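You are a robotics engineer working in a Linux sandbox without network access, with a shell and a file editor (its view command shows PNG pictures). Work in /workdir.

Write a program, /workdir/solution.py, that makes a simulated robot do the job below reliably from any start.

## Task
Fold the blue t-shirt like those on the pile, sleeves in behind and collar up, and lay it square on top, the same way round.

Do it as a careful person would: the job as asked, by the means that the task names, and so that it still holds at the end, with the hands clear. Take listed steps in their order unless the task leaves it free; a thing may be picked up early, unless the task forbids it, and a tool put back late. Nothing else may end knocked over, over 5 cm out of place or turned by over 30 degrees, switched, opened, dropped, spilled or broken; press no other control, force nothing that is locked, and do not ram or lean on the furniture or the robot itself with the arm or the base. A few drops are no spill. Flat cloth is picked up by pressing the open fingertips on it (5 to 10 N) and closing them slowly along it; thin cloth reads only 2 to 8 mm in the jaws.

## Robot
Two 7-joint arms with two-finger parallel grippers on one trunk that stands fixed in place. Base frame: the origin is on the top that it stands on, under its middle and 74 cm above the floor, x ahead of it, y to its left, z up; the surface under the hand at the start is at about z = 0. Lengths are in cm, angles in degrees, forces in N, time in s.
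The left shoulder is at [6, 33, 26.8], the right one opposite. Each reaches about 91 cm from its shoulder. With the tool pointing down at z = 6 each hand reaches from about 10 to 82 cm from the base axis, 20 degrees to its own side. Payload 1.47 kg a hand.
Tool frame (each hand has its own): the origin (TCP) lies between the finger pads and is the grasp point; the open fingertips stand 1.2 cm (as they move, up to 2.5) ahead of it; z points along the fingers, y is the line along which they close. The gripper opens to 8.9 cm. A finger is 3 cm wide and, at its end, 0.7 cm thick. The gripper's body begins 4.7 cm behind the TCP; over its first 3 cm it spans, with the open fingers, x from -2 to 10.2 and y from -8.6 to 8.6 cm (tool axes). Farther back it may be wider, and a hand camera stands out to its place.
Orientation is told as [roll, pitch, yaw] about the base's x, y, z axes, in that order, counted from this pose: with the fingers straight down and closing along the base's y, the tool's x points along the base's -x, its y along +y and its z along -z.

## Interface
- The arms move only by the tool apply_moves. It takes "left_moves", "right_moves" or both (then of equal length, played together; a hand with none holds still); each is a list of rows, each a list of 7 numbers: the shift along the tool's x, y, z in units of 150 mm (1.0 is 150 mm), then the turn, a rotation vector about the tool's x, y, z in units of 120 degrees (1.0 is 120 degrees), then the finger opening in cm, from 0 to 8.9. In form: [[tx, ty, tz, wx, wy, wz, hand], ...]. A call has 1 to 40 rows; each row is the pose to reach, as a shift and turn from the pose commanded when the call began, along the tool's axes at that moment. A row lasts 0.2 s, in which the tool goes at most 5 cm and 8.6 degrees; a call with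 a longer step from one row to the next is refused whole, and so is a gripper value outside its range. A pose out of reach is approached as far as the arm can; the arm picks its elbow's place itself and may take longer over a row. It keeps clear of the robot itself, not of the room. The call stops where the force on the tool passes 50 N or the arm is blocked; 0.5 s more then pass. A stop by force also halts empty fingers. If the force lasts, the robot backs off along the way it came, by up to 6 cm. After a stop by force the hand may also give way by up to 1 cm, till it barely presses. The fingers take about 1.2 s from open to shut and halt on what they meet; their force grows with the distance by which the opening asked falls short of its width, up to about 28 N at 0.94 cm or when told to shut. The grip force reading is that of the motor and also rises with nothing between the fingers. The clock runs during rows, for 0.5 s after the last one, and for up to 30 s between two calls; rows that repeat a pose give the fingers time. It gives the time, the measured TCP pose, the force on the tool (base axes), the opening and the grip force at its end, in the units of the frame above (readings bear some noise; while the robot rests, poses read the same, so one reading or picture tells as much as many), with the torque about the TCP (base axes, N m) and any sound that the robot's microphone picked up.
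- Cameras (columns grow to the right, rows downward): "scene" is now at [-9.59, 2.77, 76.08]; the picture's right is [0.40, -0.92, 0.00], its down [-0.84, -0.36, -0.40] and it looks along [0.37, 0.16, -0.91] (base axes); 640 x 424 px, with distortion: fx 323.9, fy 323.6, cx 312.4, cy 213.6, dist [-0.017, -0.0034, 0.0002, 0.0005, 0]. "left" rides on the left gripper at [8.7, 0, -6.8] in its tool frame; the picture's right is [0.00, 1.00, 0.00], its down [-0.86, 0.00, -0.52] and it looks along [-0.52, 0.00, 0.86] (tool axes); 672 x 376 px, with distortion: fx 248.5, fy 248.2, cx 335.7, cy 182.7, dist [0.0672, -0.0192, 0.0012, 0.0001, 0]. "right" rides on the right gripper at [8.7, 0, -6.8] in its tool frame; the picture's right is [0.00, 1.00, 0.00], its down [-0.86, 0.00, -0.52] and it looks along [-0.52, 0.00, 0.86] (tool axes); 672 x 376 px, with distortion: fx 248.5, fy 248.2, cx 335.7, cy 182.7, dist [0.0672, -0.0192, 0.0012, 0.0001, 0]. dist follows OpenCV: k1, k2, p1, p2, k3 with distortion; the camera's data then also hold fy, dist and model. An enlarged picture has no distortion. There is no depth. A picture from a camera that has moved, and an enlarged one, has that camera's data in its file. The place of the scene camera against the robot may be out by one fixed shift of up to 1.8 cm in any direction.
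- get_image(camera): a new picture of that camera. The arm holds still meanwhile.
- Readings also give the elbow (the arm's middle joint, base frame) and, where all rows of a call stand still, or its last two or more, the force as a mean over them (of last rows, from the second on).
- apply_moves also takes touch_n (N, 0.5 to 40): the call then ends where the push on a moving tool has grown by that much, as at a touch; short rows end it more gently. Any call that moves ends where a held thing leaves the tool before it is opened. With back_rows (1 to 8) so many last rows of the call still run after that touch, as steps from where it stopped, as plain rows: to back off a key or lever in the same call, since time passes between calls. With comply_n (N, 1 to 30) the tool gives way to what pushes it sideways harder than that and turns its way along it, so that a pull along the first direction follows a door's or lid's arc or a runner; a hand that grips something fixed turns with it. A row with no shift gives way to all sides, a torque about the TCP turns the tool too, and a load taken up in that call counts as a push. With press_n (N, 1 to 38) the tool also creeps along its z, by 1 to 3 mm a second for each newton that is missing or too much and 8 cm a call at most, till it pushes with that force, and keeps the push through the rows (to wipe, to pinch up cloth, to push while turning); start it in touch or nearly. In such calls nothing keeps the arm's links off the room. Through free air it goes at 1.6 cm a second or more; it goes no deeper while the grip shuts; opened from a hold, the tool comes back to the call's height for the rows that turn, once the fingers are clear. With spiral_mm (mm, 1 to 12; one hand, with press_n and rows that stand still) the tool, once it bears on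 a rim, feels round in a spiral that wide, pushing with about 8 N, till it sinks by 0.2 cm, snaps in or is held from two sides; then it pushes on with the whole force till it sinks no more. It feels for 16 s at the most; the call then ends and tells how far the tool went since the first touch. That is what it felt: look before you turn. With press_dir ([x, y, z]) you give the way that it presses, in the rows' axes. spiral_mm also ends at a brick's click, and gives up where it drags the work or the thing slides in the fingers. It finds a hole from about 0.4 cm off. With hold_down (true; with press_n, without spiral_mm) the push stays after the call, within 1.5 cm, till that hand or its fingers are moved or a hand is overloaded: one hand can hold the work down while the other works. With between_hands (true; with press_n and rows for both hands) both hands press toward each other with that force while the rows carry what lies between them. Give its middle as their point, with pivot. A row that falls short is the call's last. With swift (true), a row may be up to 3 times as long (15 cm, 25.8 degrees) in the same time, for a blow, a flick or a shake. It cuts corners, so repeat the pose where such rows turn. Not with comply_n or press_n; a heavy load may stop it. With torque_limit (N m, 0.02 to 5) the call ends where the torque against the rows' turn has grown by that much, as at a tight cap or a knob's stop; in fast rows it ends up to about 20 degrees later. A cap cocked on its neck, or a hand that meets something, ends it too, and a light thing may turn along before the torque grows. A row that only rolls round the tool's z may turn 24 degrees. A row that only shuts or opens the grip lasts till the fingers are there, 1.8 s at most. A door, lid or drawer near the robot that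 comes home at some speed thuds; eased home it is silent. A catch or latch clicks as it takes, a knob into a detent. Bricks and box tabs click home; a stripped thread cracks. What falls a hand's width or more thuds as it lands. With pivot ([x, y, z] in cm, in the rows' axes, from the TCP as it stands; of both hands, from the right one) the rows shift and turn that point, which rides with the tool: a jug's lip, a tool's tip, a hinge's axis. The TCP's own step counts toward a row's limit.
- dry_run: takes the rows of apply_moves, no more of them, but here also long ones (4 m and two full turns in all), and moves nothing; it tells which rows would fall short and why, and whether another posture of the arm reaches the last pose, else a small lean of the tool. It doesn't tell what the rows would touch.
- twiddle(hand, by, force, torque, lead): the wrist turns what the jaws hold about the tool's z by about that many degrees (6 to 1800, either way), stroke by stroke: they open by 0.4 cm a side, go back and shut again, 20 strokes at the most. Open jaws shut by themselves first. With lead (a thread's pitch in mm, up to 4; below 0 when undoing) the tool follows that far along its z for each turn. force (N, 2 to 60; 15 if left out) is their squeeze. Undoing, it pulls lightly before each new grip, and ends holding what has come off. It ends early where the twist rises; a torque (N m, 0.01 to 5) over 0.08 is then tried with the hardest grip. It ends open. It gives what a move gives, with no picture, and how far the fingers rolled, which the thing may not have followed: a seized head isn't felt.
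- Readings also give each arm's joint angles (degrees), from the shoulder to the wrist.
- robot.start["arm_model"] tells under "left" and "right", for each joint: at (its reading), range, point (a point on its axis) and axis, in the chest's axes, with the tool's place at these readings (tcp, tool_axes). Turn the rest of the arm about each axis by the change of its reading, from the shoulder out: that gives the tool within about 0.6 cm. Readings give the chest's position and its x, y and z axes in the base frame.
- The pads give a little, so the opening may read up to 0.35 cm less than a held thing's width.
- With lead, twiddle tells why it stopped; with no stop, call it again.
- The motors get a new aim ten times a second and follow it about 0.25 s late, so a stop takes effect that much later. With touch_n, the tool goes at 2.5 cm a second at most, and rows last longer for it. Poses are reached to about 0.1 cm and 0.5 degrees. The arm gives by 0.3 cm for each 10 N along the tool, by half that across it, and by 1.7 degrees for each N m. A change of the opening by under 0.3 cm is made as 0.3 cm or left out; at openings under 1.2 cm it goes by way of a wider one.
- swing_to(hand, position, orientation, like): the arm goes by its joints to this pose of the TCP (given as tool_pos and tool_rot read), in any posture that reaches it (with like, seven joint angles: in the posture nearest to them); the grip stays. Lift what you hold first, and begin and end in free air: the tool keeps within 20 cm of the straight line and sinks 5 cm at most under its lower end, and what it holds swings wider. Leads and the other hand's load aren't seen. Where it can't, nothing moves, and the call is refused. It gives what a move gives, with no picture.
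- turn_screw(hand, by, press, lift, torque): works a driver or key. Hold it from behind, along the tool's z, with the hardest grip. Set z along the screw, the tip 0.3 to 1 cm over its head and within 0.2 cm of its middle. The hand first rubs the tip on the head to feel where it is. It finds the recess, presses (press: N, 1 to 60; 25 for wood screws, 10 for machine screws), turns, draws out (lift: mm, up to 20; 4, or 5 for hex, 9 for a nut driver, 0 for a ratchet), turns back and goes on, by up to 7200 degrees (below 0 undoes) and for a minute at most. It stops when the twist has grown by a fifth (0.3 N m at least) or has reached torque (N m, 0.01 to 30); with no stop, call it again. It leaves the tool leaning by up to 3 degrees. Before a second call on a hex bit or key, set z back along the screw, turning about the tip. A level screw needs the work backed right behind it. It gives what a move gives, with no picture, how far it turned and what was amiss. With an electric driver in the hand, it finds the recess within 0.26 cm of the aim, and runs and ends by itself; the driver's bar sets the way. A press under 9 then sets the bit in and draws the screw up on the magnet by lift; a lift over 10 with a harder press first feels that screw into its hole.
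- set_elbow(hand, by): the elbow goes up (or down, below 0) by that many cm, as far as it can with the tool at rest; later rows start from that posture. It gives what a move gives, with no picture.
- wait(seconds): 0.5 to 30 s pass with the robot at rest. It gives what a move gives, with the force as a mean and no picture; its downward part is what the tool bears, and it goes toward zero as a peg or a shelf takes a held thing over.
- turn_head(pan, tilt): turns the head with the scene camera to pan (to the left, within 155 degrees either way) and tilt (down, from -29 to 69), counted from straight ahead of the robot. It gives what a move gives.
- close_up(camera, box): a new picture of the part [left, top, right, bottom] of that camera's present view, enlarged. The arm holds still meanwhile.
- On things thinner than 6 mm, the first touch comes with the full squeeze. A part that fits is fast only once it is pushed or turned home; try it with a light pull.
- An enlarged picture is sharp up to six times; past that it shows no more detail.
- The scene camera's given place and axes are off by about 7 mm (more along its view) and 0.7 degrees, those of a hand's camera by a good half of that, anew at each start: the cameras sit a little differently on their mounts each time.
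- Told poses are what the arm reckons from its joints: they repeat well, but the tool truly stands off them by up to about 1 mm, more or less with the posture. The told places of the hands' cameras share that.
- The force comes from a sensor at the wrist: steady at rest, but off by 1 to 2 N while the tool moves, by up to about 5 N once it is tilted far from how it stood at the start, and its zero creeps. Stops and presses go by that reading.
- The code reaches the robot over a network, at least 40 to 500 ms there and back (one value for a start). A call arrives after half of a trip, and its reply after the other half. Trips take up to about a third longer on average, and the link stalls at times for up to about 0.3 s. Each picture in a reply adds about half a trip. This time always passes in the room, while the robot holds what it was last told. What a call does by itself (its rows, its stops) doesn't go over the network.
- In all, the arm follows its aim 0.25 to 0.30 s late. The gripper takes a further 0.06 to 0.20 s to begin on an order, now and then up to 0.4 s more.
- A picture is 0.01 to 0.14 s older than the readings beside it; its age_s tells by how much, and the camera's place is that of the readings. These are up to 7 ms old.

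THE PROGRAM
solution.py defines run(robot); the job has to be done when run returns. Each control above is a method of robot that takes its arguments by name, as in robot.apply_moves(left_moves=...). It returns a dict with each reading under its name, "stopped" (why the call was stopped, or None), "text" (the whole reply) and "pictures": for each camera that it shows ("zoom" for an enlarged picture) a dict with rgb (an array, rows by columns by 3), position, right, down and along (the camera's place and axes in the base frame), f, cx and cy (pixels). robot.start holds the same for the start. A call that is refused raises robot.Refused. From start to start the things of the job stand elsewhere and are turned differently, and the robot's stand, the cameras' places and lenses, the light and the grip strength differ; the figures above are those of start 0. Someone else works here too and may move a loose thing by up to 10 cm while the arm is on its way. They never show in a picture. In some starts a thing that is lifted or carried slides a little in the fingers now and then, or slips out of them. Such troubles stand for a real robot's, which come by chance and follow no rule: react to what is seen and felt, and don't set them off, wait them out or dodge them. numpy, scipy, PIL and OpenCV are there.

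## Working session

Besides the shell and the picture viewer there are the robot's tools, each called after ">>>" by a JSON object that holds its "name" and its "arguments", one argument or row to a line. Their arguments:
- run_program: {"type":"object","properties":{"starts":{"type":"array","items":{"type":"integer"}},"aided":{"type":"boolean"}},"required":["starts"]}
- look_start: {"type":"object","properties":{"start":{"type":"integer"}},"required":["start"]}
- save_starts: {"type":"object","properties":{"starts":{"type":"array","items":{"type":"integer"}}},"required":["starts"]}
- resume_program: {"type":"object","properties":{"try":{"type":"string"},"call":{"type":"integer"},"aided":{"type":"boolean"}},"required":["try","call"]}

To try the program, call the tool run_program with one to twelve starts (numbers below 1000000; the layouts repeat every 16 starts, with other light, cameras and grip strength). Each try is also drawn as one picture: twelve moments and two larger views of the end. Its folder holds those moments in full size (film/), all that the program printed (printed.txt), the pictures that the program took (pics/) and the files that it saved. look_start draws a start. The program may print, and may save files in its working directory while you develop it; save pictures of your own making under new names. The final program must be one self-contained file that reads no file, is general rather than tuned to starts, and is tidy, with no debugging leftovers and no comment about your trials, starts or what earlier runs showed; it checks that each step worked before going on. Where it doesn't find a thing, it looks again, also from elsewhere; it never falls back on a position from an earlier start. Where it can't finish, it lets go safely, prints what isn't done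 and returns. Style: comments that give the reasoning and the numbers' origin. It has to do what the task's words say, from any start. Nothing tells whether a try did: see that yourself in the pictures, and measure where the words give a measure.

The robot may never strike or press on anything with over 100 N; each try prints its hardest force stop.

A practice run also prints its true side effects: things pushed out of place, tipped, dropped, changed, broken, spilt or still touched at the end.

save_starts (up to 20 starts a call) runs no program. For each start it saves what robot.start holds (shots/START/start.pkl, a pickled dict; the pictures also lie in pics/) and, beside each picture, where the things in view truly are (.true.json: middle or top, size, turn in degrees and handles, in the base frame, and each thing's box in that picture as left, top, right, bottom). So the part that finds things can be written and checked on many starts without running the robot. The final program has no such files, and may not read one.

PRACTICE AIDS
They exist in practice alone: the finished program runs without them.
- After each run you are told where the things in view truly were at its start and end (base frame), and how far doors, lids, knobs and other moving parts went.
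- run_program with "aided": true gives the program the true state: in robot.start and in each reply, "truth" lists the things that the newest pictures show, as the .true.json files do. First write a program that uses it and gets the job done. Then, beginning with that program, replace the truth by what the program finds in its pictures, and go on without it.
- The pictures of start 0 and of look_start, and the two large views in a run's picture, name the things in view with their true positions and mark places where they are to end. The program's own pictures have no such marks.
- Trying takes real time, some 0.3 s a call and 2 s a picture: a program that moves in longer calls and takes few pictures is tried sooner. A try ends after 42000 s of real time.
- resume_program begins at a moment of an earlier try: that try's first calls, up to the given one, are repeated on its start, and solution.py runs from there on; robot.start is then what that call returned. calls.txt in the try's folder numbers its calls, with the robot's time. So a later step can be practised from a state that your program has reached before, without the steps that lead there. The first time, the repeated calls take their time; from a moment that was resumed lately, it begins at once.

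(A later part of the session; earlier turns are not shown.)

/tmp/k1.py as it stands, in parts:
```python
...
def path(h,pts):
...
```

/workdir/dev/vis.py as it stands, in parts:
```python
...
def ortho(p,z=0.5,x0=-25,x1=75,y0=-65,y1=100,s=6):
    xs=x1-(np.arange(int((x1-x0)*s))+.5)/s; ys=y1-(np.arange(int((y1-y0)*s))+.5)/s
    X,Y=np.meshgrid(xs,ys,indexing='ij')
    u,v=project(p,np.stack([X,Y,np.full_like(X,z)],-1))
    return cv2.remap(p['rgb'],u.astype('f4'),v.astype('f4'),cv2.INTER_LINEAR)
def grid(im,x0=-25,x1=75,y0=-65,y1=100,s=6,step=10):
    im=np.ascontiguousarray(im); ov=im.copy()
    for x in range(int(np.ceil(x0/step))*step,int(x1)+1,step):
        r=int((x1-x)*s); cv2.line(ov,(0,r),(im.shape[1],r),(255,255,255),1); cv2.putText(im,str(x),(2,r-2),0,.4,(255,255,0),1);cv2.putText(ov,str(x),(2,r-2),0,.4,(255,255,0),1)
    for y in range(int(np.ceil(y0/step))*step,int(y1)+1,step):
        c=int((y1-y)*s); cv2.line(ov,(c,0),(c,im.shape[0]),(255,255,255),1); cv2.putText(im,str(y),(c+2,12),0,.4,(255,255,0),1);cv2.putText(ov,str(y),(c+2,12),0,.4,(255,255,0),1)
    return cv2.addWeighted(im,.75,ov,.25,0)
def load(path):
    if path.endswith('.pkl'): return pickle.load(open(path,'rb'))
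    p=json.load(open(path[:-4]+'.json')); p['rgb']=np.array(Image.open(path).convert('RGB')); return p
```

```bash
cd /workdir && cat dev/x9.py dev/devtools.py dev/sum.py dev/ev.py
```

```text
PILES = [(26.3,74.7,74),(18.9,57.6,82),(23,59.2,85),(37.1,55.6,85),(31.3,64.1,95),(31.6,62.3,85),(38.4,62,94),(29.6,58.9,74),(22.3,58.4,108),(35.2,56.5,95),(27.6,56.9,92),(27.4,75,75),(32.7,61.2,100),(36.8,53.2,97),(27.2,70.3,112),(36.6,67.6,80)]
VARIANTS = {0: {'waits': 4},
            1: {'lead2': 4.5, 'u3': 8.5},
            2: {'lead2': 1.5, 'taut3': 1.2},
            3: {'top2': 20, 'u3': 6.5, 'lean3': 20},
            4: {'lead2': 4.5, 'tilt3': 4, 'skew3': 0},
            5: {'waits': 4, 'rev3': 26.5, 'mid3': 18},
            6: {'rev2': 28.5, 'top3': 52, 'u3': 8.5},
            8: {'rev2': 28.5, 'lead2': 4.5, 'open3': 4.0, 'in3': 2.2},
            9: {'top2': 20, 'lead2': 4.5, 'end2': 25, 'tilt3': -3, 'skew3': 2.5},
            11: {'top2': 23, 'lead2': 6, 'lean3': 50, 'u3': 8.5},
            13: {'end2': 25, 'u3': 6.5, 'taut3': 1.2, 'rev3': 26.5},
            14: {'u2': 9, 'end2': 25.5, 'mid3': 18, 'in3': 4}}
def run(robot):
    job = begin(robot); n = layout(robot)
    V['mockpile'] = np.array(PILES[n]) - [0, 0, 90]
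    V.update(VARIANTS.get(n, {}))
    job.arms.note(robot.turn_head(pan=-8, tilt=52))
    job.unfold_arms()
    job.shake_out(job.survey(1.2))
    mask = job.survey()
    collar, miss = fit_outline(mask, polyline(TOP_EDGE), (8, 0), range(-30, 31, 5))
    log('collar %s %.2f' % (collar.round(1), miss))
    if MOCK: collar = np.array([28, 0, 0])
    guess = job.fold_half(collar)
    mask = job.survey(0.8); shot((130, 150, 510, 390))
    home, l, w = job.find_pile(); note('home', home.round(1), round(l, 1), round(w, 1), piles())
    pile = home
    via = job.detour(home, WORK)
    if via is not None:
        job.shove(pile, via)
        pile, m = job.track_pile(via); note('via', via.round(1), 'got', pile.round(1), round(m, 2), piles())
    job.shove(pile, WORK)
    pile, m = job.track_pile(WORK); note('goal', WORK, 'got', pile.round(1), round(m, 2), piles())
    mask = job.survey(0.8, pile)
    collar, miss = fit_outline(mask, polyline(TOP_EDGE), (8, 0), range(-30, 31, 5))
    log('collar %s %.2f' % (collar.round(1), miss))
    if MOCK: mask = rect_mask(guess + [18, 0, 0], 36.5, 48)
    if MOCK or miss > 0.5 or np.linalg.norm(collar[:2] - guess[:2]) > 4.5: collar = guess
    job.arms.note(robot.turn_head(pan=25, tilt=55))
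    job.fold_sides(collar, mask, pile)
    job.park(['left']); job.park()
    p, m = job.track_pile(pile, 5.0); log('placed'); note('placed', p.round(1), round(m, 2), piles())
    job.arms.note(robot.close_up(camera='left', box=[130, 0, 540, 300])); shot((100, 130, 400, 330))
    job.swing('right', (36, 4, 10), 270, (0, 45)); job.arms.picture('right'); job.square_up('right')
    if via is not None:
        job.shove(pile, via)
        pile, m = job.track_pile(via, 5.0); note('via', via.round(1), 'got', pile.round(1), round(m, 2), piles())
    job.shove(pile, home)
    q, m = job.track_pile(home, 5.0); note('end', q.round(1), round(m, 2), piles()); log('end')
    job.arms.note(robot.close_up(camera='left', box=[130, 0, 540, 300]))


import time, pickle
V = {}
JOB = None
T0 = time.time()
def log(tag=''):
    L = JOB.arms.state
    s = ' | '.join('%s F%s w%.2f e%s j3=%.0f' % (np.round(L[h + '_tool_pos']).astype(int).tolist(), L[h + '_wrist_force'], L[h + '_width'], np.round(L[h + '_elbow']).astype(int).tolist(), L[h + '_joint angles'][2]) for h in HANDS)
    t = truth()
    print(tag, 't=%.0f/%.0f' % (L['time'], time.time() - T0), s, *([t[k] for k in ('own_corners', 'neck', 'top_z') if k in t] if t else []), file=open('log.txt', 'a'))
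def truth():
    for t in JOB.arms.state.get('truth') or []:
        if t['name'] == 'blue t-shirt': return t
def layout(robot):
    c = [(37.74, 34.56), (37.31, 11.79), (37.43, 27.23), (37.26, 12.09), (43.13, 40.65), (45.5, 46.74), (36.01, 29.07), (40.2, 28.21), (51.26, 36.31), (43.89, 14.59), (38.45, 7.46), (41.45, 46.02), (46.26, 31.39), (37.26, 12.04), (41.03, 34.14), (49.52, 42.06)]
    d = np.linalg.norm(np.array(c) - robot.start['left_tool_pos'][:2], axis=1)
    i = int(d.argmin())
    if i in (3, 13): i = 3 if robot.start['right_tool_pos'][0] < 45 else 13
    return i
def shot(box=(150, 130, 490, 355)):
    JOB.arms.note(JOB.robot.close_up(camera='scene', box=list(box)))
def begin(robot):
    global JOB, MOCK
    MOCK = type(robot).__name__ == 'Mock'
    JOB = Job(robot)
    return JOB
def rect_mask(frame, l, w):
    p = local(GRID, frame); return (np.abs(p[..., 0]) < l / 2) & (np.abs(p[..., 1]) < w / 2)
def piles():
    return [(t['centre'][:2], t['yaw']) for t in JOB.arms.state.get('truth') or [] if 'folded' in t['name'] and 'centre' in t]
def note(*a):
    print(*a, file=open('log.txt', 'a'))
import sys,re,glob,numpy as np
def nums(l): return np.array([float(x) for x in re.findall(r'-?[\d.]+',l[l.index('[['):])])
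for d in sorted(glob.glob(f'runs/{sys.argv[1]}_start*'),key=lambda d:int(d.split('start')[1])):
    L=open(d+'/log.txt').read().split('\n'); G=lambda t:[l for l in L if l.startswith(t)]
    s=d.split('start')[1]; out=[f'{s}({int(s)%16})']
    try:
        h=G('hung'); out.append('hung '+' '.join('%.0f/%.0f'%(nums(l)[0],nums(l)[3]) for l in h)+' z%.0f'%nums(h[-1])[2])
        o=nums(G('out')[0]); out.append('out %.1f/%.1f'%(o[0],o[3]))
        la=nums(G('laid')[1]); out.append('laid %.1f/%.1f neck %.1f top %.1f'%(la[0],la[3],la[12],la[15]))
        out.append(re.search(r'\[.*?\] L=[\d.]+',G('grips')[0])[0])
        out.append('w '+'/'.join(re.findall(r' w([\d.]+) ',G('pinch')[-1]))+' '+'/'.join(re.findall(r' w([\d.]+) ',G('far')[0])))
        m=re.search(r'\(\[([-\d.]+), ([-\d.]+)\], ([-\d.]+)\)',G('placed [')[0]); fr=[float(m[1]),float(m[2]),np.radians(float(m[3])-90)]
        n=nums(G('placed t')[0]); P=n[:15].reshape(5,3); dd=P[:,:2]-fr[:2]; c,sn=np.cos(fr[2]),np.sin(fr[2])
        out.append('\n      '+str(np.c_[dd@[c,sn],dd@[-sn,c]].round().astype(int).tolist())+' top %.1f'%n[15])
    except Exception as e: out.append('..')
    print(*out)
"""ev.py run starts... : the placed picture in the true pile's frame, with the true outline"""
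import sys, glob, re; sys.path.insert(0,'/workdir/dev')
from vis import *
def frame_view(p, fr, z, s=9, U=25, Vv=20):
    us=U-(np.arange(2*U*s)+.5)/s; vs=Vv-(np.arange(2*Vv*s)+.5)/s
    u,v=np.meshgrid(us,vs,indexing='ij'); a=np.radians(fr[2])
    P=np.stack([fr[0]+u*np.cos(a)-v*np.sin(a), fr[1]+u*np.sin(a)+v*np.cos(a), np.full_like(u,z)],-1)
    x,y=project(p,P); im=cv2.remap(p['rgb'],x.astype('f4'),y.astype('f4'),cv2.INTER_CUBIC)
    im=(255*(im/255.)**0.7).astype('u1')
    for (l,w,c) in ((18.6,14.3,(255,0,0)),):
        cv2.rectangle(im,(int((Vv-w)*s),int((U-l)*s)),(int((Vv+w)*s),int((U+l)*s)),c,1)
    return im
if __name__=='__main__':
    run=sys.argv[1]; which=sys.argv[2]; ims=[]
    for st in sys.argv[3:]:
        d=f'runs/{run}_start{st}'
        lines=[l for l in open(d+'/log.txt') if l.startswith(which+' [')]
        if not lines: continue
        m=re.search(r'\(\[([-\d.]+), ([-\d.]+)\], ([-\d.]+)\)',lines[-1]); fr=[float(m[1]),float(m[2]),float(m[3])-90]
        zs=[f for f in sorted(glob.glob(d+'/pics/*_zoom.png')) if load(f)['position'][0]>15]
        im=frame_view(load(zs[-1 if which=='end' else 0]),fr,5.5)
        cv2.putText(im,st,(5,18),0,.6,(255,255,255),2); ims.append(im)
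    cols=4
    while len(ims)%cols: ims.append(ims[0]*0)
    Image.fromarray(np.vstack([np.hstack(ims[i:i+cols]) for i in range(0,len(ims),cols)])).save('/tmp/m.png')
```

```bash
cd /workdir && python3 dev/sum.py 020; ls runs/020_start21/pics runs/020_start21; cat runs/020_start21/log.txt | cut -c1-260; cat dev/vis.py dev/kin.py
```

```text
16(0) hung 28/28 28/28 z8 out 34.4/32.4 laid 32.3/31.3 neck 18.1 top 4.2 [ 17.  -10.3   0.8] L=38.2 w 0.61/0.46 0.49/0.42 
      [[12, 8], [9, -5], [-4, -10], [-7, 4], [-18, 0]] top 9.8
17(1) hung 24/27 26/28 z6 out 30.4/33.3 laid 29.1/32.8 neck 18.2 top 3.3 [16.9 -9.5  0.5] L=37.5 w 0.52/0.64 0.48/0.40 
      [[13, 6], [7, -11], [-5, -13], [-4, 4], [-17, 0]] top 9.2
18(2) hung 23/28 24/28 z4 out 27.9/35.4 laid 26.4/33.7 neck 18.5 top 4.3 [ 16.9 -10.5   0.9] L=36.2 w 0.60/0.60 0.47/0.57 
      [[-7, -10], [2, -7], [1, -12], [-3, 2], [-14, 2]] top 8.8
19(3) hung 28/29 28/29 z6 out 33.5/37.5 laid 30.5/36.5 neck 18.0 top 3.5 [16.6 -9.2 -0.1] L=39.0 w 0.76/0.40 0.65/0.36 
      [[17, 5], [11, -9], [-4, -14], [-4, 4], [-17, 1]] top 9.6
20(4) hung 28/28 28/28 z7 out 31.7/35.3 laid 31.6/34.6 neck 18.6 top 3.7 [ 16.5 -10.5   1.2] L=38.2 w 0.53/0.60 0.53/0.55 
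      [[13, 8], [5, -8], [-5, -12], [-2, 5], [-16, 0]] top 8.5
21(5) hung 23/28 24/29 25/29 25/29 25/29 z6 out 28.2/32.4 laid 28.1/31.2 neck 18.8 top 4.0 [ 16.8 -10.6   1. ] L=36.5 w 0.60/0.60 0.53/0.47 
      [[-9, -5], [-3, -2], [-2, -8], [-5, 5], [-16, 1]] top 8.6
22(6) hung 30/29 31/29 z7 out 32.5/36.3 laid 30.5/35.2 neck 18.3 top 4.0 [16.8 -9.9  1. ] L=37.0 w 0.64/0.61 0.64/0.43 
      [[12, 8], [2, -9], [-5, -12], [-5, 4], [-17, 0]] top 8.5
24(8) hung 28/23 28/24 z7 out 34.0/29.0 laid 33.0/27.0 neck 18.2 top 3.4 [16.5 -9.  -0.3] L=38.8 w 0.68/0.40 0.61/0.36 
      [[14, 9], [11, -7], [-4, -11], [-5, 6], [-17, 0]] top 9.0
25(9) hung 26/28 26/29 z6 out 33.1/36.0 laid 31.1/34.8 neck 19.0 top 4.1 [17.4 -9.3 -1.4] L=36.5 w 0.85/0.45 0.75/0.40 
      [[16, 7], [1, -9], [-6, -11], [-4, 5], [-17, -1]] top 9.8
27(11) hung 26/27 28/28 29/28 28/28 28/28 z7 out 32.1/30.9 laid 30.4/30.0 neck 17.9 top 3.8 [16.5 -9.3  0.1] L=38.0 w 0.67/0.40 0.67/0.36 
      [[13, 5], [-1, -2], [-1, -11], [-5, 4], [-17, 0]] top 9.7
29(13) hung 26/26 26/26 z9 out 34.9/35.3 laid 32.9/33.4 neck 21.8 top 4.4 [17. -9.  0.] L=37.2 w 0.61/0.49 0.52/0.41 
      [[12, 8], [11, -8], [-5, -12], [-6, 4], [-15, 2]] top 9.3
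30(14) hung 26/29 26/30 27/30 27/30 27/30 z7 out 29.8/32.5 laid 28.6/32.1 neck 18.6 top 3.9 [16.5 -9.2 -0.8] L=37.8 w 0.73/0.60 0.65/0.52 
      [[-8, -4], [-4, -6], [-3, -14], [-5, 5], [-17, 1]] top 9.5
runs/020_start21:
calls.txt
film
film.png
log.txt
pics
printed.txt
solution.py

runs/020_start21/pics:
000_left.json
000_left.png
000_right.json
000_right.png
000_scene.json
000_scene.png
006_left.json
006_left.png
007_right.json
007_right.png
017_left.json
017_left.png
018_right.json
018_right.png
030_scene.json
030_scene.png
032_scene.json
032_scene.png
037_left.json
037_left.png
038_right.json
038_right.png
039_zoom.json
039_zoom.png
042_left.json
042_left.png
053_left.json
053_left.png
056_left.json
056_left.png
057_right.json
057_right.png
068_right.json
068_right.png
069_left.json
069_left.png
077_left.json
077_left.png
078_zoom.json
078_zoom.png
079_zoom.json
079_zoom.png
082_right.json
082_right.png
094_left.json
094_left.png
095_zoom.json
095_zoom.png
pinch t=20/199 [48, 34, 3] F[0.2, -0.5, 6.9] w0.68 e[18, 33, 54] j3=-2 | [50, -10, 3] F[0.9, 0.2, 6.9] w0.60 e[21, -28, 52] j3=12 [[50.0, -7.0, 2.2], [47.9, 28.8, 2.5], [18.6, 38.3, 0.3], [26.5, -2.1, 0.9]] [16.4, 6.7, 0.6] 4.3
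laid t=28/406 [51, 22, 5] F[-0.2, -0.4, 1.7] w0.68 e[19, 31, 54] j3=6 | [51, -22, 5] F[0.4, 0.9, 1.2] w0.53 e[19, -31, 53] j3=9 [[45.9, -21.1, 0.6], [48.1, 19.9, 0.4], [47.0, 24.3, 0.2], [44.0, -24.6, 0.1]] [32.2, 1.4, 0.2] 6.4
collar [30.2  2.2 -3. ] 0.14 t=32/466 [42, 27, 36] F[0.2, 0.4, -0.1] w8.88 e[0, 34, 56] j3=1 | [42, -27, 36] F[0.0, 0.0, -0.3] w8.88 e[0, -33, 56] j3=6 [[45.8, -21.0, 0.6], [48.3, 20.0, 0.6], [47.0, 24.3, 0.2], [44.0, -24.6, 0.1]] [32.2, 1.4, 0.2] 6.4
pinch t=44/652 [39, 22, 3] F[0.0, -3.3, 5.9] w0.40 e[12, 31, 56] j3=-5 | [37, -18, 3] F[0.2, 1.6, 7.8] w0.40 e[12, -30, 56] j3=5 [[45.4, -20.7, 0.6], [48.2, 20.0, 0.6], [47.0, 24.2, 0.1], [43.8, -24.1, 0.1]] [33.0, 0.9, 0.2] 6.5
hung t=50/763 [22, 10, 67] F[-0.3, -0.4, -0.8] w0.40 e[2, 34, 56] j3=11 | [21, -28, 67] F[0.0, 0.1, -1.0] w0.40 e[-2, -35, 55] j3=1 [[23.4, -32.9, 5.9], [27.8, 11.1, 5.4], [20.8, 7.4, 51.1], [20.6, -27.0, 50.6]] [17.6, -10.1, 59.5] 65.9
hung t=51/782 [22, 10, 66] F[-0.3, -0.3, -0.8] w0.40 e[2, 34, 56] j3=11 | [21, -28, 67] F[0.0, 0.1, -1.0] w0.40 e[-2, -35, 55] j3=1 [[24.4, -33.0, 5.9], [28.9, 11.0, 5.5], [20.9, 7.4, 51.1], [20.8, -27.0, 50.6]] [17.7, -10.1, 59.3] 65.8
hung t=52/801 [22, 10, 66] F[-0.2, -0.5, -0.9] w0.40 e[2, 34, 56] j3=11 | [21, -28, 67] F[0.1, 0.1, -1.1] w0.40 e[-2, -35, 55] j3=1 [[24.8, -33.1, 6.0], [29.2, 11.0, 5.5], [21.0, 7.4, 51.1], [20.9, -27.0, 50.5]] [17.7, -10.1, 59.3] 65.8
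hung t=53/819 [22, 10, 66] F[-0.2, -0.4, -0.6] w0.40 e[2, 34, 56] j3=11 | [21, -28, 67] F[0.0, 0.1, -1.0] w0.40 e[-2, -35, 55] j3=1 [[24.7, -33.1, 5.9], [29.1, 10.9, 5.5], [21.0, 7.4, 51.1], [20.9, -27.0, 50.6]] [17.7, -10.1, 59.3] 65.8
hung t=54/837 [22, 10, 66] F[-0.3, -0.6, -0.7] w0.40 e[2, 34, 56] j3=11 | [21, -28, 67] F[0.1, 0.1, -1.0] w0.40 e[-2, -35, 55] j3=1 [[24.7, -33.1, 5.9], [29.1, 10.9, 5.5], [21.0, 7.4, 51.1], [20.9, -27.0, 50.6]] [17.7, -10.1, 59.3] 65.8
out t=58/893 [57, 10, 32] F[0.0, -0.2, -0.3] w0.40 e[18, 28, 54] j3=1 | [56, -28, 32] F[0.1, 0.5, -0.2] w0.40 e[14, -32, 55] j3=-7 [[28.2, -32.7, 0.2], [32.4, 11.5, 0.2], [53.7, 9.1, 16.8], [55.0, -27.5, 16.0]] [51.7, -10.1, 26.4] 31.2
laid t=62/959 [25, 10, 4] F[-0.2, -0.8, 1.3] w0.40 e[12, 28, 56] j3=9 | [25, -28, 4] F[0.3, 1.0, 0.6] w0.40 e[7, -33, 56] j3=-5 [[28.1, -32.8, 0.2], [31.2, 11.4, 0.5], [36.7, 8.2, 1.9], [36.8, -27.7, 0.8]] [18.8, -10.2, 0.2] 4.0
home [31.5 63.  -5.3] 34.7 27.9 [([31.6, 62.3], 85.0), ([29.9, 62.6], 82.0)]
goal [37.5 35.5 10. ] got [37.7 36.6 14. ] 0.15 [([37.8, 35.7], 103.0), ([36.3, 35.1], 101.0)]
collar [ 16.8 -10.6   1. ] 0.17 t=95/1044 [42, 27, 36] F[0.2, 0.4, 0.0] w8.85 e[0, 33, 56] j3=3 | [42, -27, 36] F[0.1, 0.1, 0.0] w8.88 e[0, -32, 56] j3=8 [[28.0, -32.9, 0.1], [31.3, 11.4, 0.5], [36.8, 8.2, 1.9], [36.8, -27.7, 0.8]] [18.7, -10.1, 0.2] 3.9
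grips [ 16.8 -10.6   1. ] L=36.5 t=96/1046 [42, 27, 36] F[0.1, 0.0, 0.0] w8.85 e[0, 33, 56] j3=3 | [42, -27, 36] F[0.2, 0.2, 0.1] w8.88 e[0, -32, 56] j3=8 [[28.0, -32.9, 0.1], [31.3, 11.4, 0.5], [36.8, 8.2, 1.9], [36.8, -27.7, 0.8]] [18.7, -10.1, 0.2] 3.9
pinch t=109/1272 [51, -25, 3] F[-0.3, -0.6, 8.1] w0.60 e[24, 11, 35] j3=14 | [24, -25, 3] F[0.6, 0.8, 7.9] w0.60 e[2, -35, 56] j3=-2 [[26.8, -31.5, 0.2], [31.0, 10.6, 0.3], [36.8, 7.1, 1.7], [37.2, -27.3, 0.7]] [18.7, -12.1, 0.2] 3.8
far t=116/1473 [49, 56, 34] F[-0.1, -0.2, -0.5] w0.53 e[12, 37, 56] j3=-10 | [24, 46, 32] F[0.2, 0.4, -0.8] w0.47 e[13, -11, 46] j3=1 [[25.8, 48.8, 24.0], [35.0, 33.1, 4.5], [37.4, 27.0, 4.2], [30.6, 47.4, 13.9]] [18.3, 48.8, 19.1] 33.0
laid t=119/1587 [56, 27, 8] F[0.4, 0.9, 0.6] w0.47 e[26, 28, 49] j3=10 | [31, 20, 8] F[0.2, 0.9, 0.2] w0.47 e[14, -18, 51] j3=-2 [[29.8, 28.2, 4.4], [35.1, 32.9, 4.5], [37.4, 26.9, 4.0], [31.8, 39.1, 4.7]] [21.8, 32.7, 4.1] 8.7
placed t=132/1642 [42, 36, 44] F[0.5, 0.1, -0.1] w8.88 e[1, 30, 56] j3=20 | [42, -27, 36] F[0.0, -0.1, 0.0] w8.88 e[0, -34, 56] j3=2 [[29.8, 28.3, 4.4], [35.0, 32.9, 4.5], [37.4, 26.9, 4.0], [31.8, 39.1, 4.7]] [21.8, 32.7, 4.1] 8.6
placed [37.7 36.5 14.4] 0.63 [([37.8, 35.7], 103.0), ([36.3, 35.1], 101.0)]
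end [31.7 63.6 -3.5] 0.62 [([31.7, 62.9], 85.0), ([30.0, 63.7], 83.0)]
end t=161/1779 [36, 62, 44] F[0.3, 0.1, -0.2] w8.88 e[3, 30, 56] j3=4 | [42, -27, 36] F[-0.1, 0.3, 0.0] w8.88 e[0, -33, 56] j3=2 [[21.7, 58.4, 4.4], [28.2, 61.1, 4.5], [28.5, 54.7, 4.0], [27.0, 68.1, 4.7]] [15.5, 65.0, 4.1] 8.6
import numpy as np, cv2, json, pickle
from PIL import Image
def project(p,P):
    d=np.asarray(P,float)-np.asarray(p['position'])
    z=d@np.asarray(p['along']); zz=np.maximum(z,1e-3)
    x=d@np.asarray(p['right'])/zz; y=d@np.asarray(p['down'])/zz
    k=p.get('dist')
    ok=z>1
    if k is not None:
        r2=x*x+y*y; ok=ok&(r2<3.0)
        g=1+k[0]*r2+k[1]*r2**2+k[4]*r2**3
        x,y=x*g+2*k[2]*x*y+k[3]*(r2+2*x*x), y*g+k[2]*(r2+2*y*y)+2*k[3]*x*y
    u=p['f']*x+p['cx']; v=p.get('fy',p['f'])*y+p['cy']
    return np.where(ok,u,-1e4),np.where(ok,v,-1e4)
def ortho(p,z=0.5,x0=-25,x1=75,y0=-65,y1=100,s=6):
    xs=x1-(np.arange(int((x1-x0)*s))+.5)/s; ys=y1-(np.arange(int((y1-y0)*s))+.5)/s
    X,Y=np.meshgrid(xs,ys,indexing='ij')
    u,v=project(p,np.stack([X,Y,np.full_like(X,z)],-1))
    return cv2.remap(p['rgb'],u.astype('f4'),v.astype('f4'),cv2.INTER_LINEAR)
def grid(im,x0=-25,x1=75,y0=-65,y1=100,s=6,step=10):
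    im=np.ascontiguousarray(im); ov=im.copy()
    for x in range(int(np.ceil(x0/step))*step,int(x1)+1,step):
        r=int((x1-x)*s); cv2.line(ov,(0,r),(im.shape[1],r),(255,255,255),1); cv2.putText(im,str(x),(2,r-2),0,.4,(255,255,0),1);cv2.putText(ov,str(x),(2,r-2),0,.4,(255,255,0),1)
    for y in range(int(np.ceil(y0/step))*step,int(y1)+1,step):
        c=int((y1-y)*s); cv2.line(ov,(c,0),(c,im.shape[0]),(255,255,255),1); cv2.putText(im,str(y),(c+2,12),0,.4,(255,255,0),1);cv2.putText(ov,str(y),(c+2,12),0,.4,(255,255,0),1)
    return cv2.addWeighted(im,.75,ov,.25,0)
def load(path):
    if path.endswith('.pkl'): return pickle.load(open(path,'rb'))
    p=json.load(open(path[:-4]+'.json')); p['rgb']=np.array(Image.open(path).convert('RGB')); return p
import numpy as np, pickle
from scipy.spatial.transform import Rotation as Rot
AM = pickle.load(open('/workdir/shots/0/start.pkl','rb'))['arm_model']
CH = np.array([0,0,26.8])
def fk(h,q):
    m=AM[h]; R=np.eye(3); t=np.zeros(3); P=[]; A=[]
    for i in range(7):
        p=np.array(m['point'][i]); a=np.array(m['axis'][i]); a=a/np.linalg.norm(a)
        P.append(R@p+t+CH); A.append(R@a)
        Ri=Rot.from_rotvec(a*np.radians(q[i]-m['at'][i])).as_matrix()
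        t=R@(p-Ri@p)+t; R=R@Ri
    return R@np.array(m['tcp'])+t+CH, R@np.array(m['tool_axes']).T, np.array(P), np.array(A)
def ik(h,q,p,R,it=30,bias=0.03):
    q=np.array(q,float); lim=np.array(AM[h]['range'])
    for k in range(it):
        pc,Rc,P,A=fk(h,q)
        e=np.r_[p-pc,30*Rot.from_matrix(R@Rc.T).as_rotvec()]
        if np.linalg.norm(e)<0.02 and k>0: break
        J=np.vstack([np.cross(A,pc-P).T,30*A.T])
        Ji=J.T@np.linalg.inv(J@J.T+1.0*np.eye(6))
        n=np.zeros(7); n[2]=-np.radians(q[2])*bias*(k<3)
        d=Ji@e+(np.eye(7)-Ji@J)@n
        d*=min(1,0.2/max(1e-9,np.abs(d).max()))
        q=np.clip(q+np.degrees(d),lim[:,0]+.5,lim[:,1]-.5)
    pc,Rc,P,A=fk(h,q)
    return q,np.linalg.norm(p-pc),np.degrees(np.linalg.norm(Rot.from_matrix(R@Rc.T).as_rotvec())),P
R0=np.diag([-1.,1.,-1.])
class Mock:
    """kinematics-only stand-in that reports reach, joint and wall margins"""
    class Refused(Exception): pass
    mock=1
    def __init__(s,start=3,truth=None,verbose=True):
        s.start=pickle.load(open(f'/workdir/shots/{start}/start.pkl','rb'))
        s.q={h:np.array(s.start[h+'_joint angles']) for h in('left','right')}
        s.w={'left':8.9,'right':8.9}; s.t=0; s.truth=truth; s.start['truth']=truth; s.n=0; s.verbose=verbose; s.worst=[]
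    def rep(s):
        r={'stopped':None,'text':'','time':s.t,'pictures':s.start['pictures'],'truth':s.truth}
        for h in s.q:
            p,R,P,A=fk(h,s.q[h]); r[h+'_tool_pos']=p.round(2).tolist(); r[h+'_tool_rot']=Rot.from_matrix(R@R0.T).as_euler('xyz',degrees=True).round(2).tolist()
            r[h+'_wrist_force']=[0,0,0]; r[h+'_width']=max(s.w[h],0.3); r[h+'_grip_force']=0; r[h+'_joint angles']=s.q[h].round(1).tolist(); r[h+'_elbow']=P[3].round(1).tolist()
        return r
    def apply_moves(s,left_moves=None,right_moves=None,**kw):
        s.n+=1; mv={h:m for h,m in(('left',left_moves),('right',right_moves)) if m}
        base={h:fk(h,s.q[h])[:2] for h in mv}; n=len(next(iter(mv.values()))); s.t+=0.2*n+.5
        st={h:dict(err=0,ang=0,ex=99,ey=-99,j4=0,j4m=999,j6=-99,j7=0,j5=0) for h in mv}; gap=999; prev={h:np.zeros(6) for h in mv}
        k=3 if kw.get('swift') else 1
        for i in range(n):
            for h in mv:
                r=np.array(mv[h][i]); p0,R=base[h]
                assert np.linalg.norm(r[:3]-prev[h][:3])*15<=5.0*k, 'step'
                assert np.degrees((Rot.from_rotvec(np.radians(r[3:6]*120))*Rot.from_rotvec(np.radians(prev[h][3:6]*120)).inv()).magnitude())<=(24 if np.abs(r[3:5]-prev[h][3:5]).max()<1e-3 else 8.6*k), 'turn'
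                prev[h]=r[:6]
                s.q[h],e,a,P=ik(h,s.q[h],p0+R@r[:3]*15,R@Rot.from_rotvec(np.radians(r[3:6]*120)).as_matrix()); s.w[h]=r[6]
                d=st[h]; q=s.q[h]
                d['err']=max(d['err'],e); d['ang']=max(d['ang'],a); d['ex']=min(d['ex'],P[3][0]); d['ey']=max(d['ey'],P[3][1],P[4][1]); d['j4']=max(d['j4'],q[3]); d['j4m']=min(d['j4m'],q[3]); d['j6']=max(d['j6'],q[5]); d['j7']=max(d['j7'],abs(q[6])); d['j5']=max(d['j5'],abs(q[4]))
            pts=[]
            for h in s.q:
                p,R,P,A=fk(h,s.q[h]); ch=[P[0]-[0,0,22],P[0],P[3],P[4],P[6],p-6*R[:,2]]
                pts.append(np.vstack([np.linspace(a,b,6) for a,b in zip(ch,ch[1:])]))
            g=np.linalg.norm(pts[0][:,None]-pts[1][None],axis=2).min()
            if g<gap: gap=g; gat=fk('right',s.q['right'])[0].round()
        for h,d in st.items():
            bad=[k for k,c in(('REACH',d['err']>.3 or d['ang']>1),('WALL',d['ex']<-7),('J4',d['j4']>174),('J6',d['j6']>170),('J7',d['j7']>168),('J5',d['j5']>165),('GAP',gap<15)) if c]
            if bad: s.worst.append((s.n,h,bad))
            if bad or s.verbose: print('   mock call',s.n,h,' '.join(f'{k}={v:.0f}' for k,v in d.items()),'gap=%.0f'%gap,*([gat] if gap<15 else []),fk(h,s.q[h])[0].round(0),*bad)
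        return s.rep()
    def swing_to(s,hand,position,orientation,like=None):
        s.n+=1; R=Rot.from_euler('xyz',orientation,degrees=True).as_matrix()@R0
        s.q[hand],e,a,P=ik(hand,like if like is not None else s.q[hand],np.array(position,float),R,100); s.t+=4
        return s.rep()
    def turn_head(s,**k): s.n+=1; s.t+=1; return s.rep()
    def get_image(s,**k): s.n+=1; s.t+=.7; return s.rep()
    def wait(s,**k): s.n+=1; return s.rep()
    def close_up(s,**k): s.n+=1; r=s.rep(); r['pictures']={'zoom':s.start['pictures']['scene']}; return r
if __name__=='__main__':
    import sys, json
    st=int(sys.argv[1]); ns={}
    exec(open('/workdir/solution.py').read(),ns)
    ns['log']=lambda *a,**k:None
    m=Mock(st,json.load(open(f'/workdir/shots/{st}/pics/000_scene.true.json'))['things'],verbose=len(sys.argv)>2)
    import os
    if os.environ.get('T'): m.start['time']=float(os.environ['T'])
    if os.environ.get('HOME0'):
        for h,sg in(('left',1),('right',-1)): m.swing_to(h,[42,27*sg,36],[0,0,-90*sg],[10,-20,0,115,0,90,100])
        m.start.update({k:v for k,v in m.rep().items() if k!='time'})
    ns['run'](m); print('sim time',m.t)
```

```bash
cd /workdir && rm -f /tmp/m.png; python3 dev/ev.py 020 placed 16 17 18 19 20 21 22 24 25 27 29 30
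```

```text
(no output)
```

View /tmp/m.png

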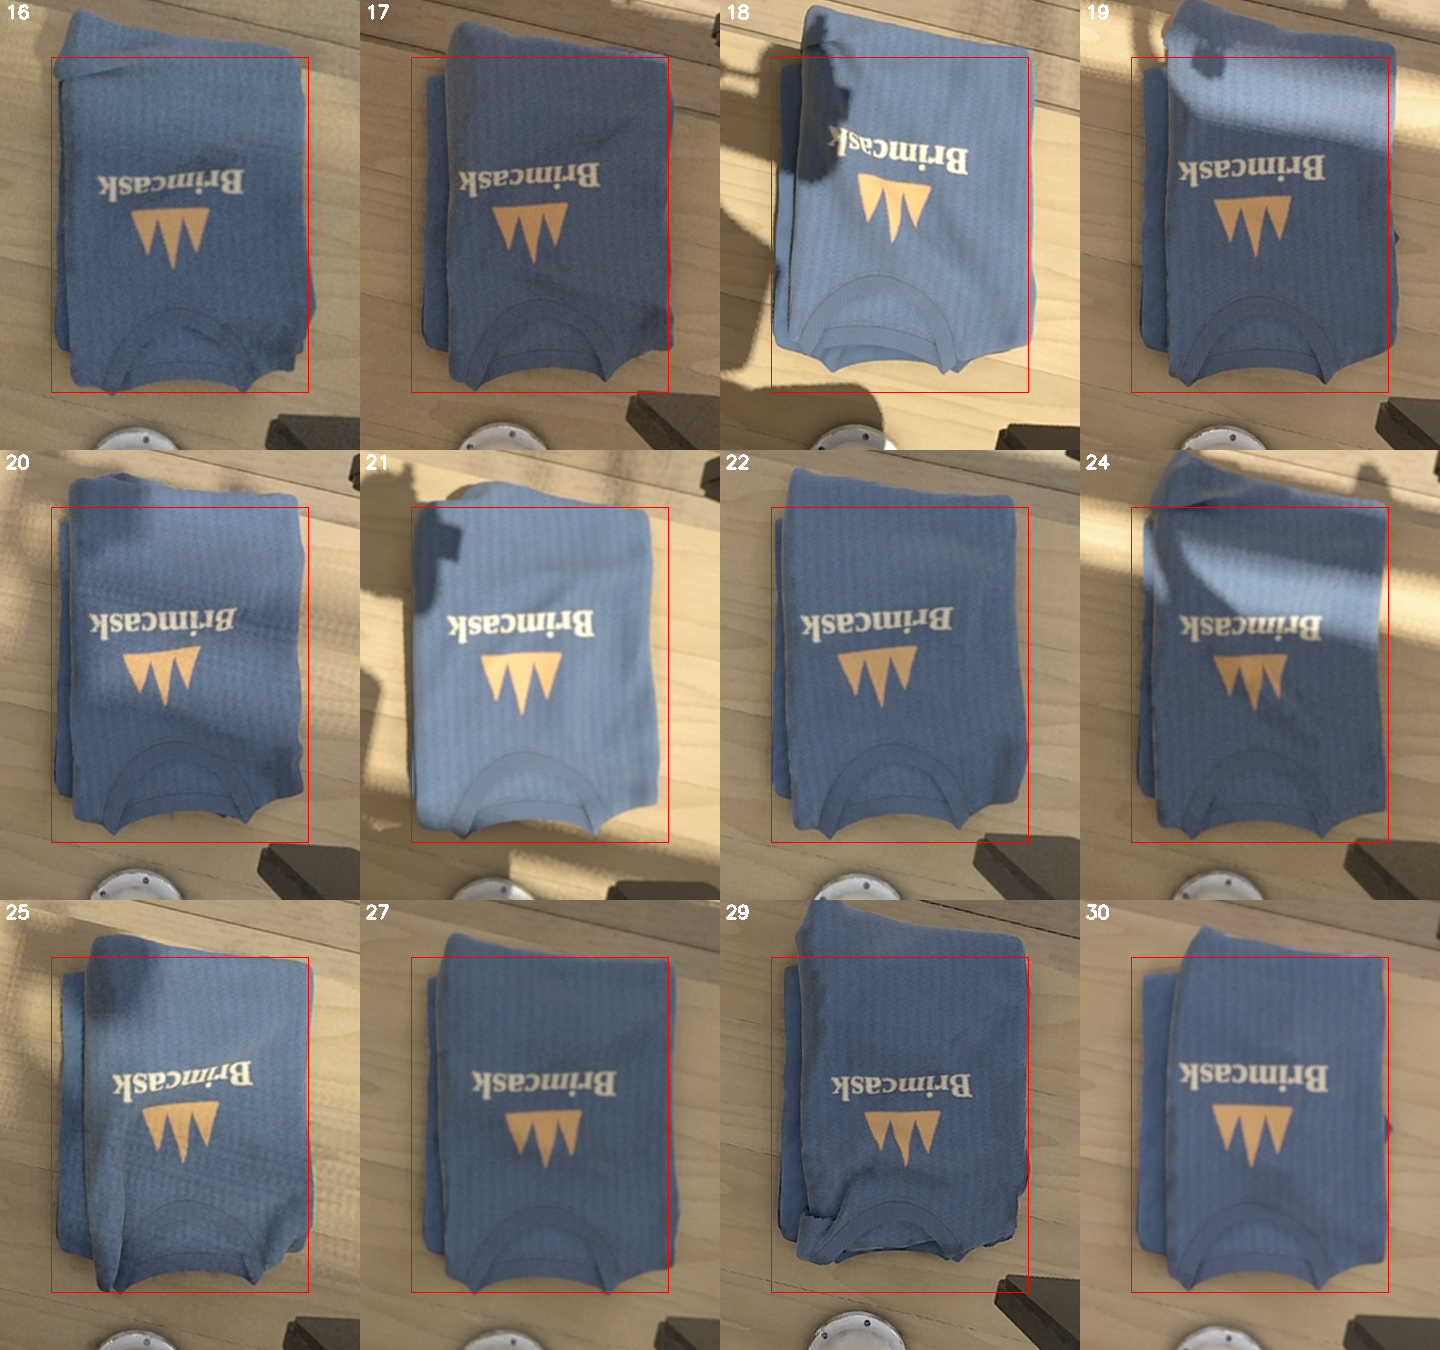

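```bash
cd /workdir && cat dev/mont.py; for s in 21 18 30 27; do ls runs/020_start$s/pics/*.png | tail -9 | xargs -n1 basename | tr '\n' ' '; echo; done; rm -f /tmp/m.png; python3 dev/mont.py 2 1.1 runs/020_start21/pics/068_right.png runs/020_start21/pics/069_left.png runs/020_start21/pics/082_right.png runs/020_start21/pics/079_zoom.png
```

```text
import sys, glob
from PIL import Image, ImageDraw
def mont(files, out, cols=3, scale=1.0):
    ims=[Image.open(f).convert('RGB') for f in files]
    w=int(max(i.size[0] for i in ims)*scale); h=int(max(i.size[1] for i in ims)*scale)
    W=Image.new('RGB',(w*min(cols,len(ims)),h*((len(ims)+cols-1)//cols)))
    for k,(i,f) in enumerate(zip(ims,files)):
        i=i.resize((int(i.size[0]*scale),int(i.size[1]*scale)),Image.LANCZOS)
        ImageDraw.Draw(i).text((3,3),f.split('/')[-1],fill=(255,255,0))
        W.paste(i,((k%cols)*w,(k//cols)*h))
    W.save(out)
if __name__=='__main__':
    cols=int(sys.argv[1]); scale=float(sys.argv[2]); mont(sys.argv[3:],'/tmp/m.png',cols,scale)
057_right.png 068_right.png 069_left.png 077_left.png 078_zoom.png 079_zoom.png 082_right.png 094_left.png 095_zoom.png 
065_left.png 066_right.png 075_right.png 077_left.png 085_left.png 086_zoom.png 088_zoom.png 090_right.png 102_left.png 
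058_right.png 069_right.png 070_left.png 079_left.png 080_zoom.png 081_zoom.png 083_right.png 095_left.png 096_zoom.png 
079_right.png 080_left.png 088_left.png 089_zoom.png 090_zoom.png 093_right.png 104_left.png 114_left.png 115_zoom.png 
```

View /tmp/m.png

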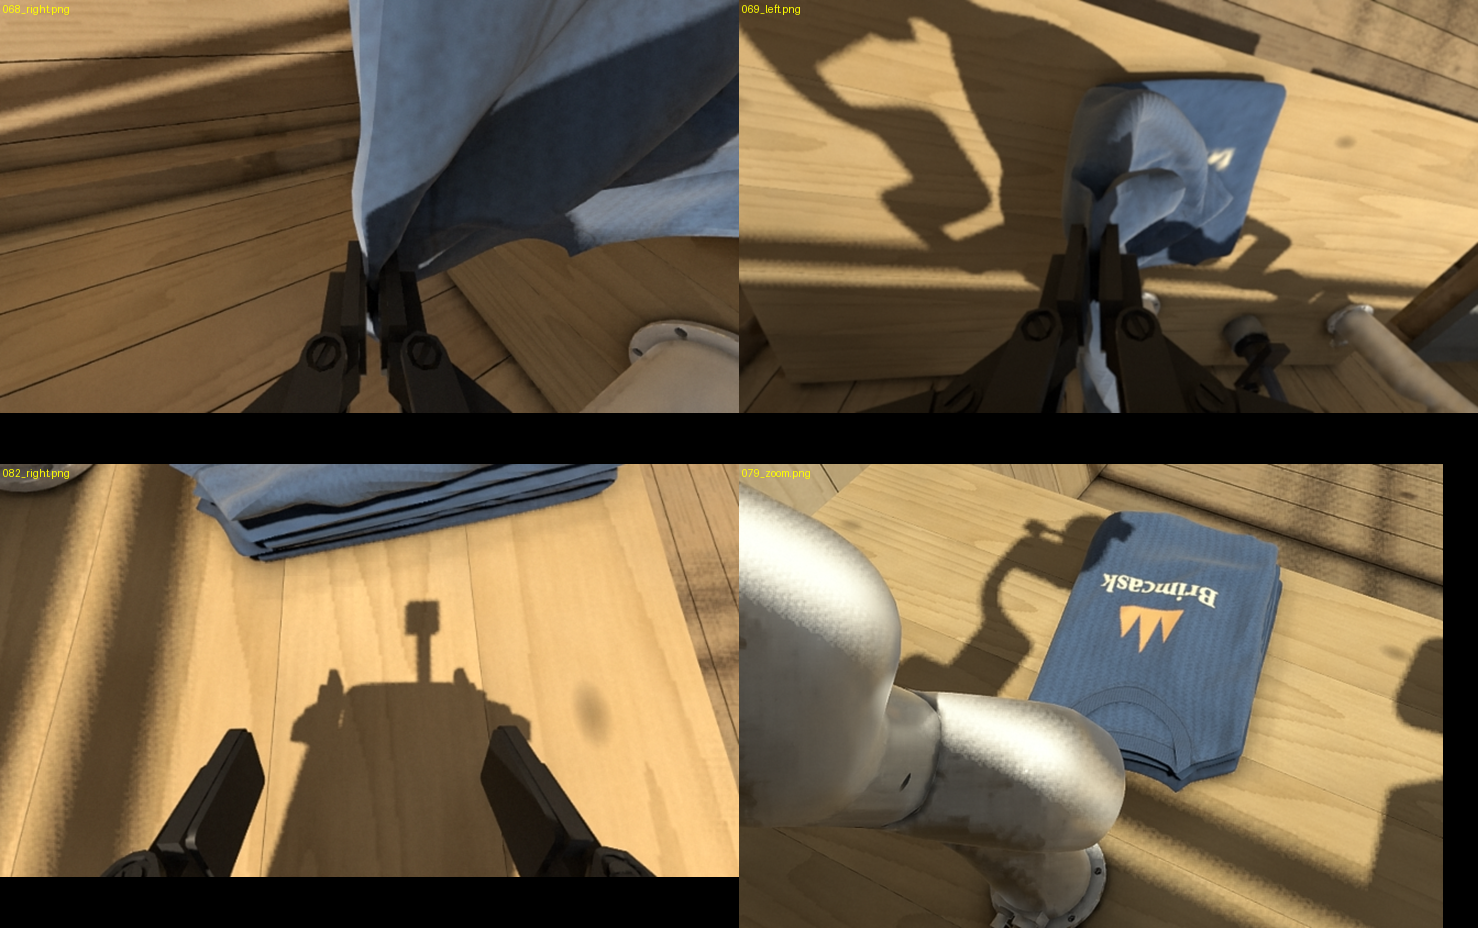

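```bash
cd /workdir && cat dev/o.py; cat > /tmp/hf.py <<'E'
import sys,glob; sys.path.insert(0,'/workdir/dev')
from vis import *
run=sys.argv[1]; ims=[]
for st in sys.argv[2:]:
    d=f'runs/{run}_start{st}/pics/'
    rs=[f for f in sorted(glob.glob(d+'*_right.png'))]
    f=rs[3]; n=int(f.split('/')[-1][:3]); l=load(d+'%03d_left.png'%(n-1)); r=load(f)
    a=ortho(l,0.8,10,62,-46,28,5); b=ortho(r,0.8,10,62,-46,28,5); b[:,:140]=a[:,:140]
    im=grid((255*(b/255.)**0.7).astype('u1'),10,62,-46,28,5); cv2.putText(im,st,(30,30),0,.6,(255,255,255),2); ims.append(im)
while len(ims)%4: ims.append(ims[0]*0)
Image.fromarray(np.vstack([np.hstack(ims[i:i+4]) for i in range(0,len(ims),4)])).save('/tmp/m.png')
E
cp /tmp/hf.py dev/hf.py; rm -f /tmp/m.png; python3 dev/hf.py 020 16 17 18 19 20 21 22 24 25 27 29 30
```

```text
import sys; sys.path.insert(0,'/workdir/dev')
from vis import *
# usage: o.py cols z x0 x1 y0 y1 s files
cols=int(sys.argv[1]); z,x0,x1,y0,y1,s=map(float,sys.argv[2:8]); ims=[]
for f in sys.argv[8:]:
    im=grid(ortho(load(f),z,x0,x1,y0,y1,s),x0,x1,y0,y1,s,10)
    cv2.putText(im,f.split('/')[-3].split('_')[-1]+' '+f.split('/')[-1][:3],(30,im.shape[0]-6),0,.5,(255,255,255),1); ims.append(im)
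while len(ims)%cols: ims.append(ims[0]*0)
Image.fromarray(np.vstack([np.hstack(ims[i:i+cols]) for i in range(0,len(ims),cols)])).save('/tmp/m.png')
```

View /tmp/m.png

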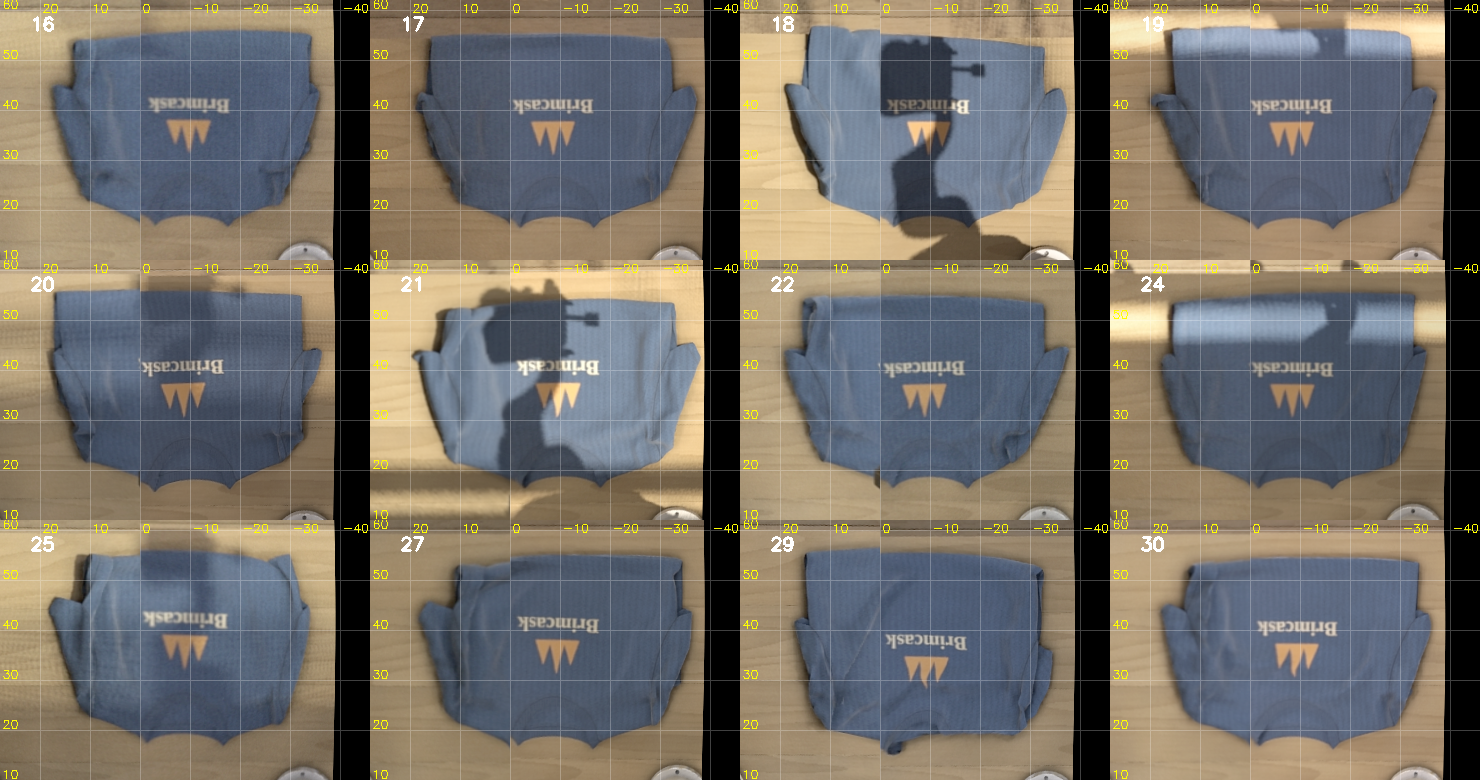

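```bash
cd /workdir && rm -f /tmp/m.png; F=""; for s in 16 17 18 19 20 21 22 24 25 27 29 30; do F="$F $(ls runs/020_start$s/pics/*_scene.png | tail -1)"; done; python3 dev/o.py 4 0.4 12 62 -42 28 5 $F
```

```text
(no output)
```

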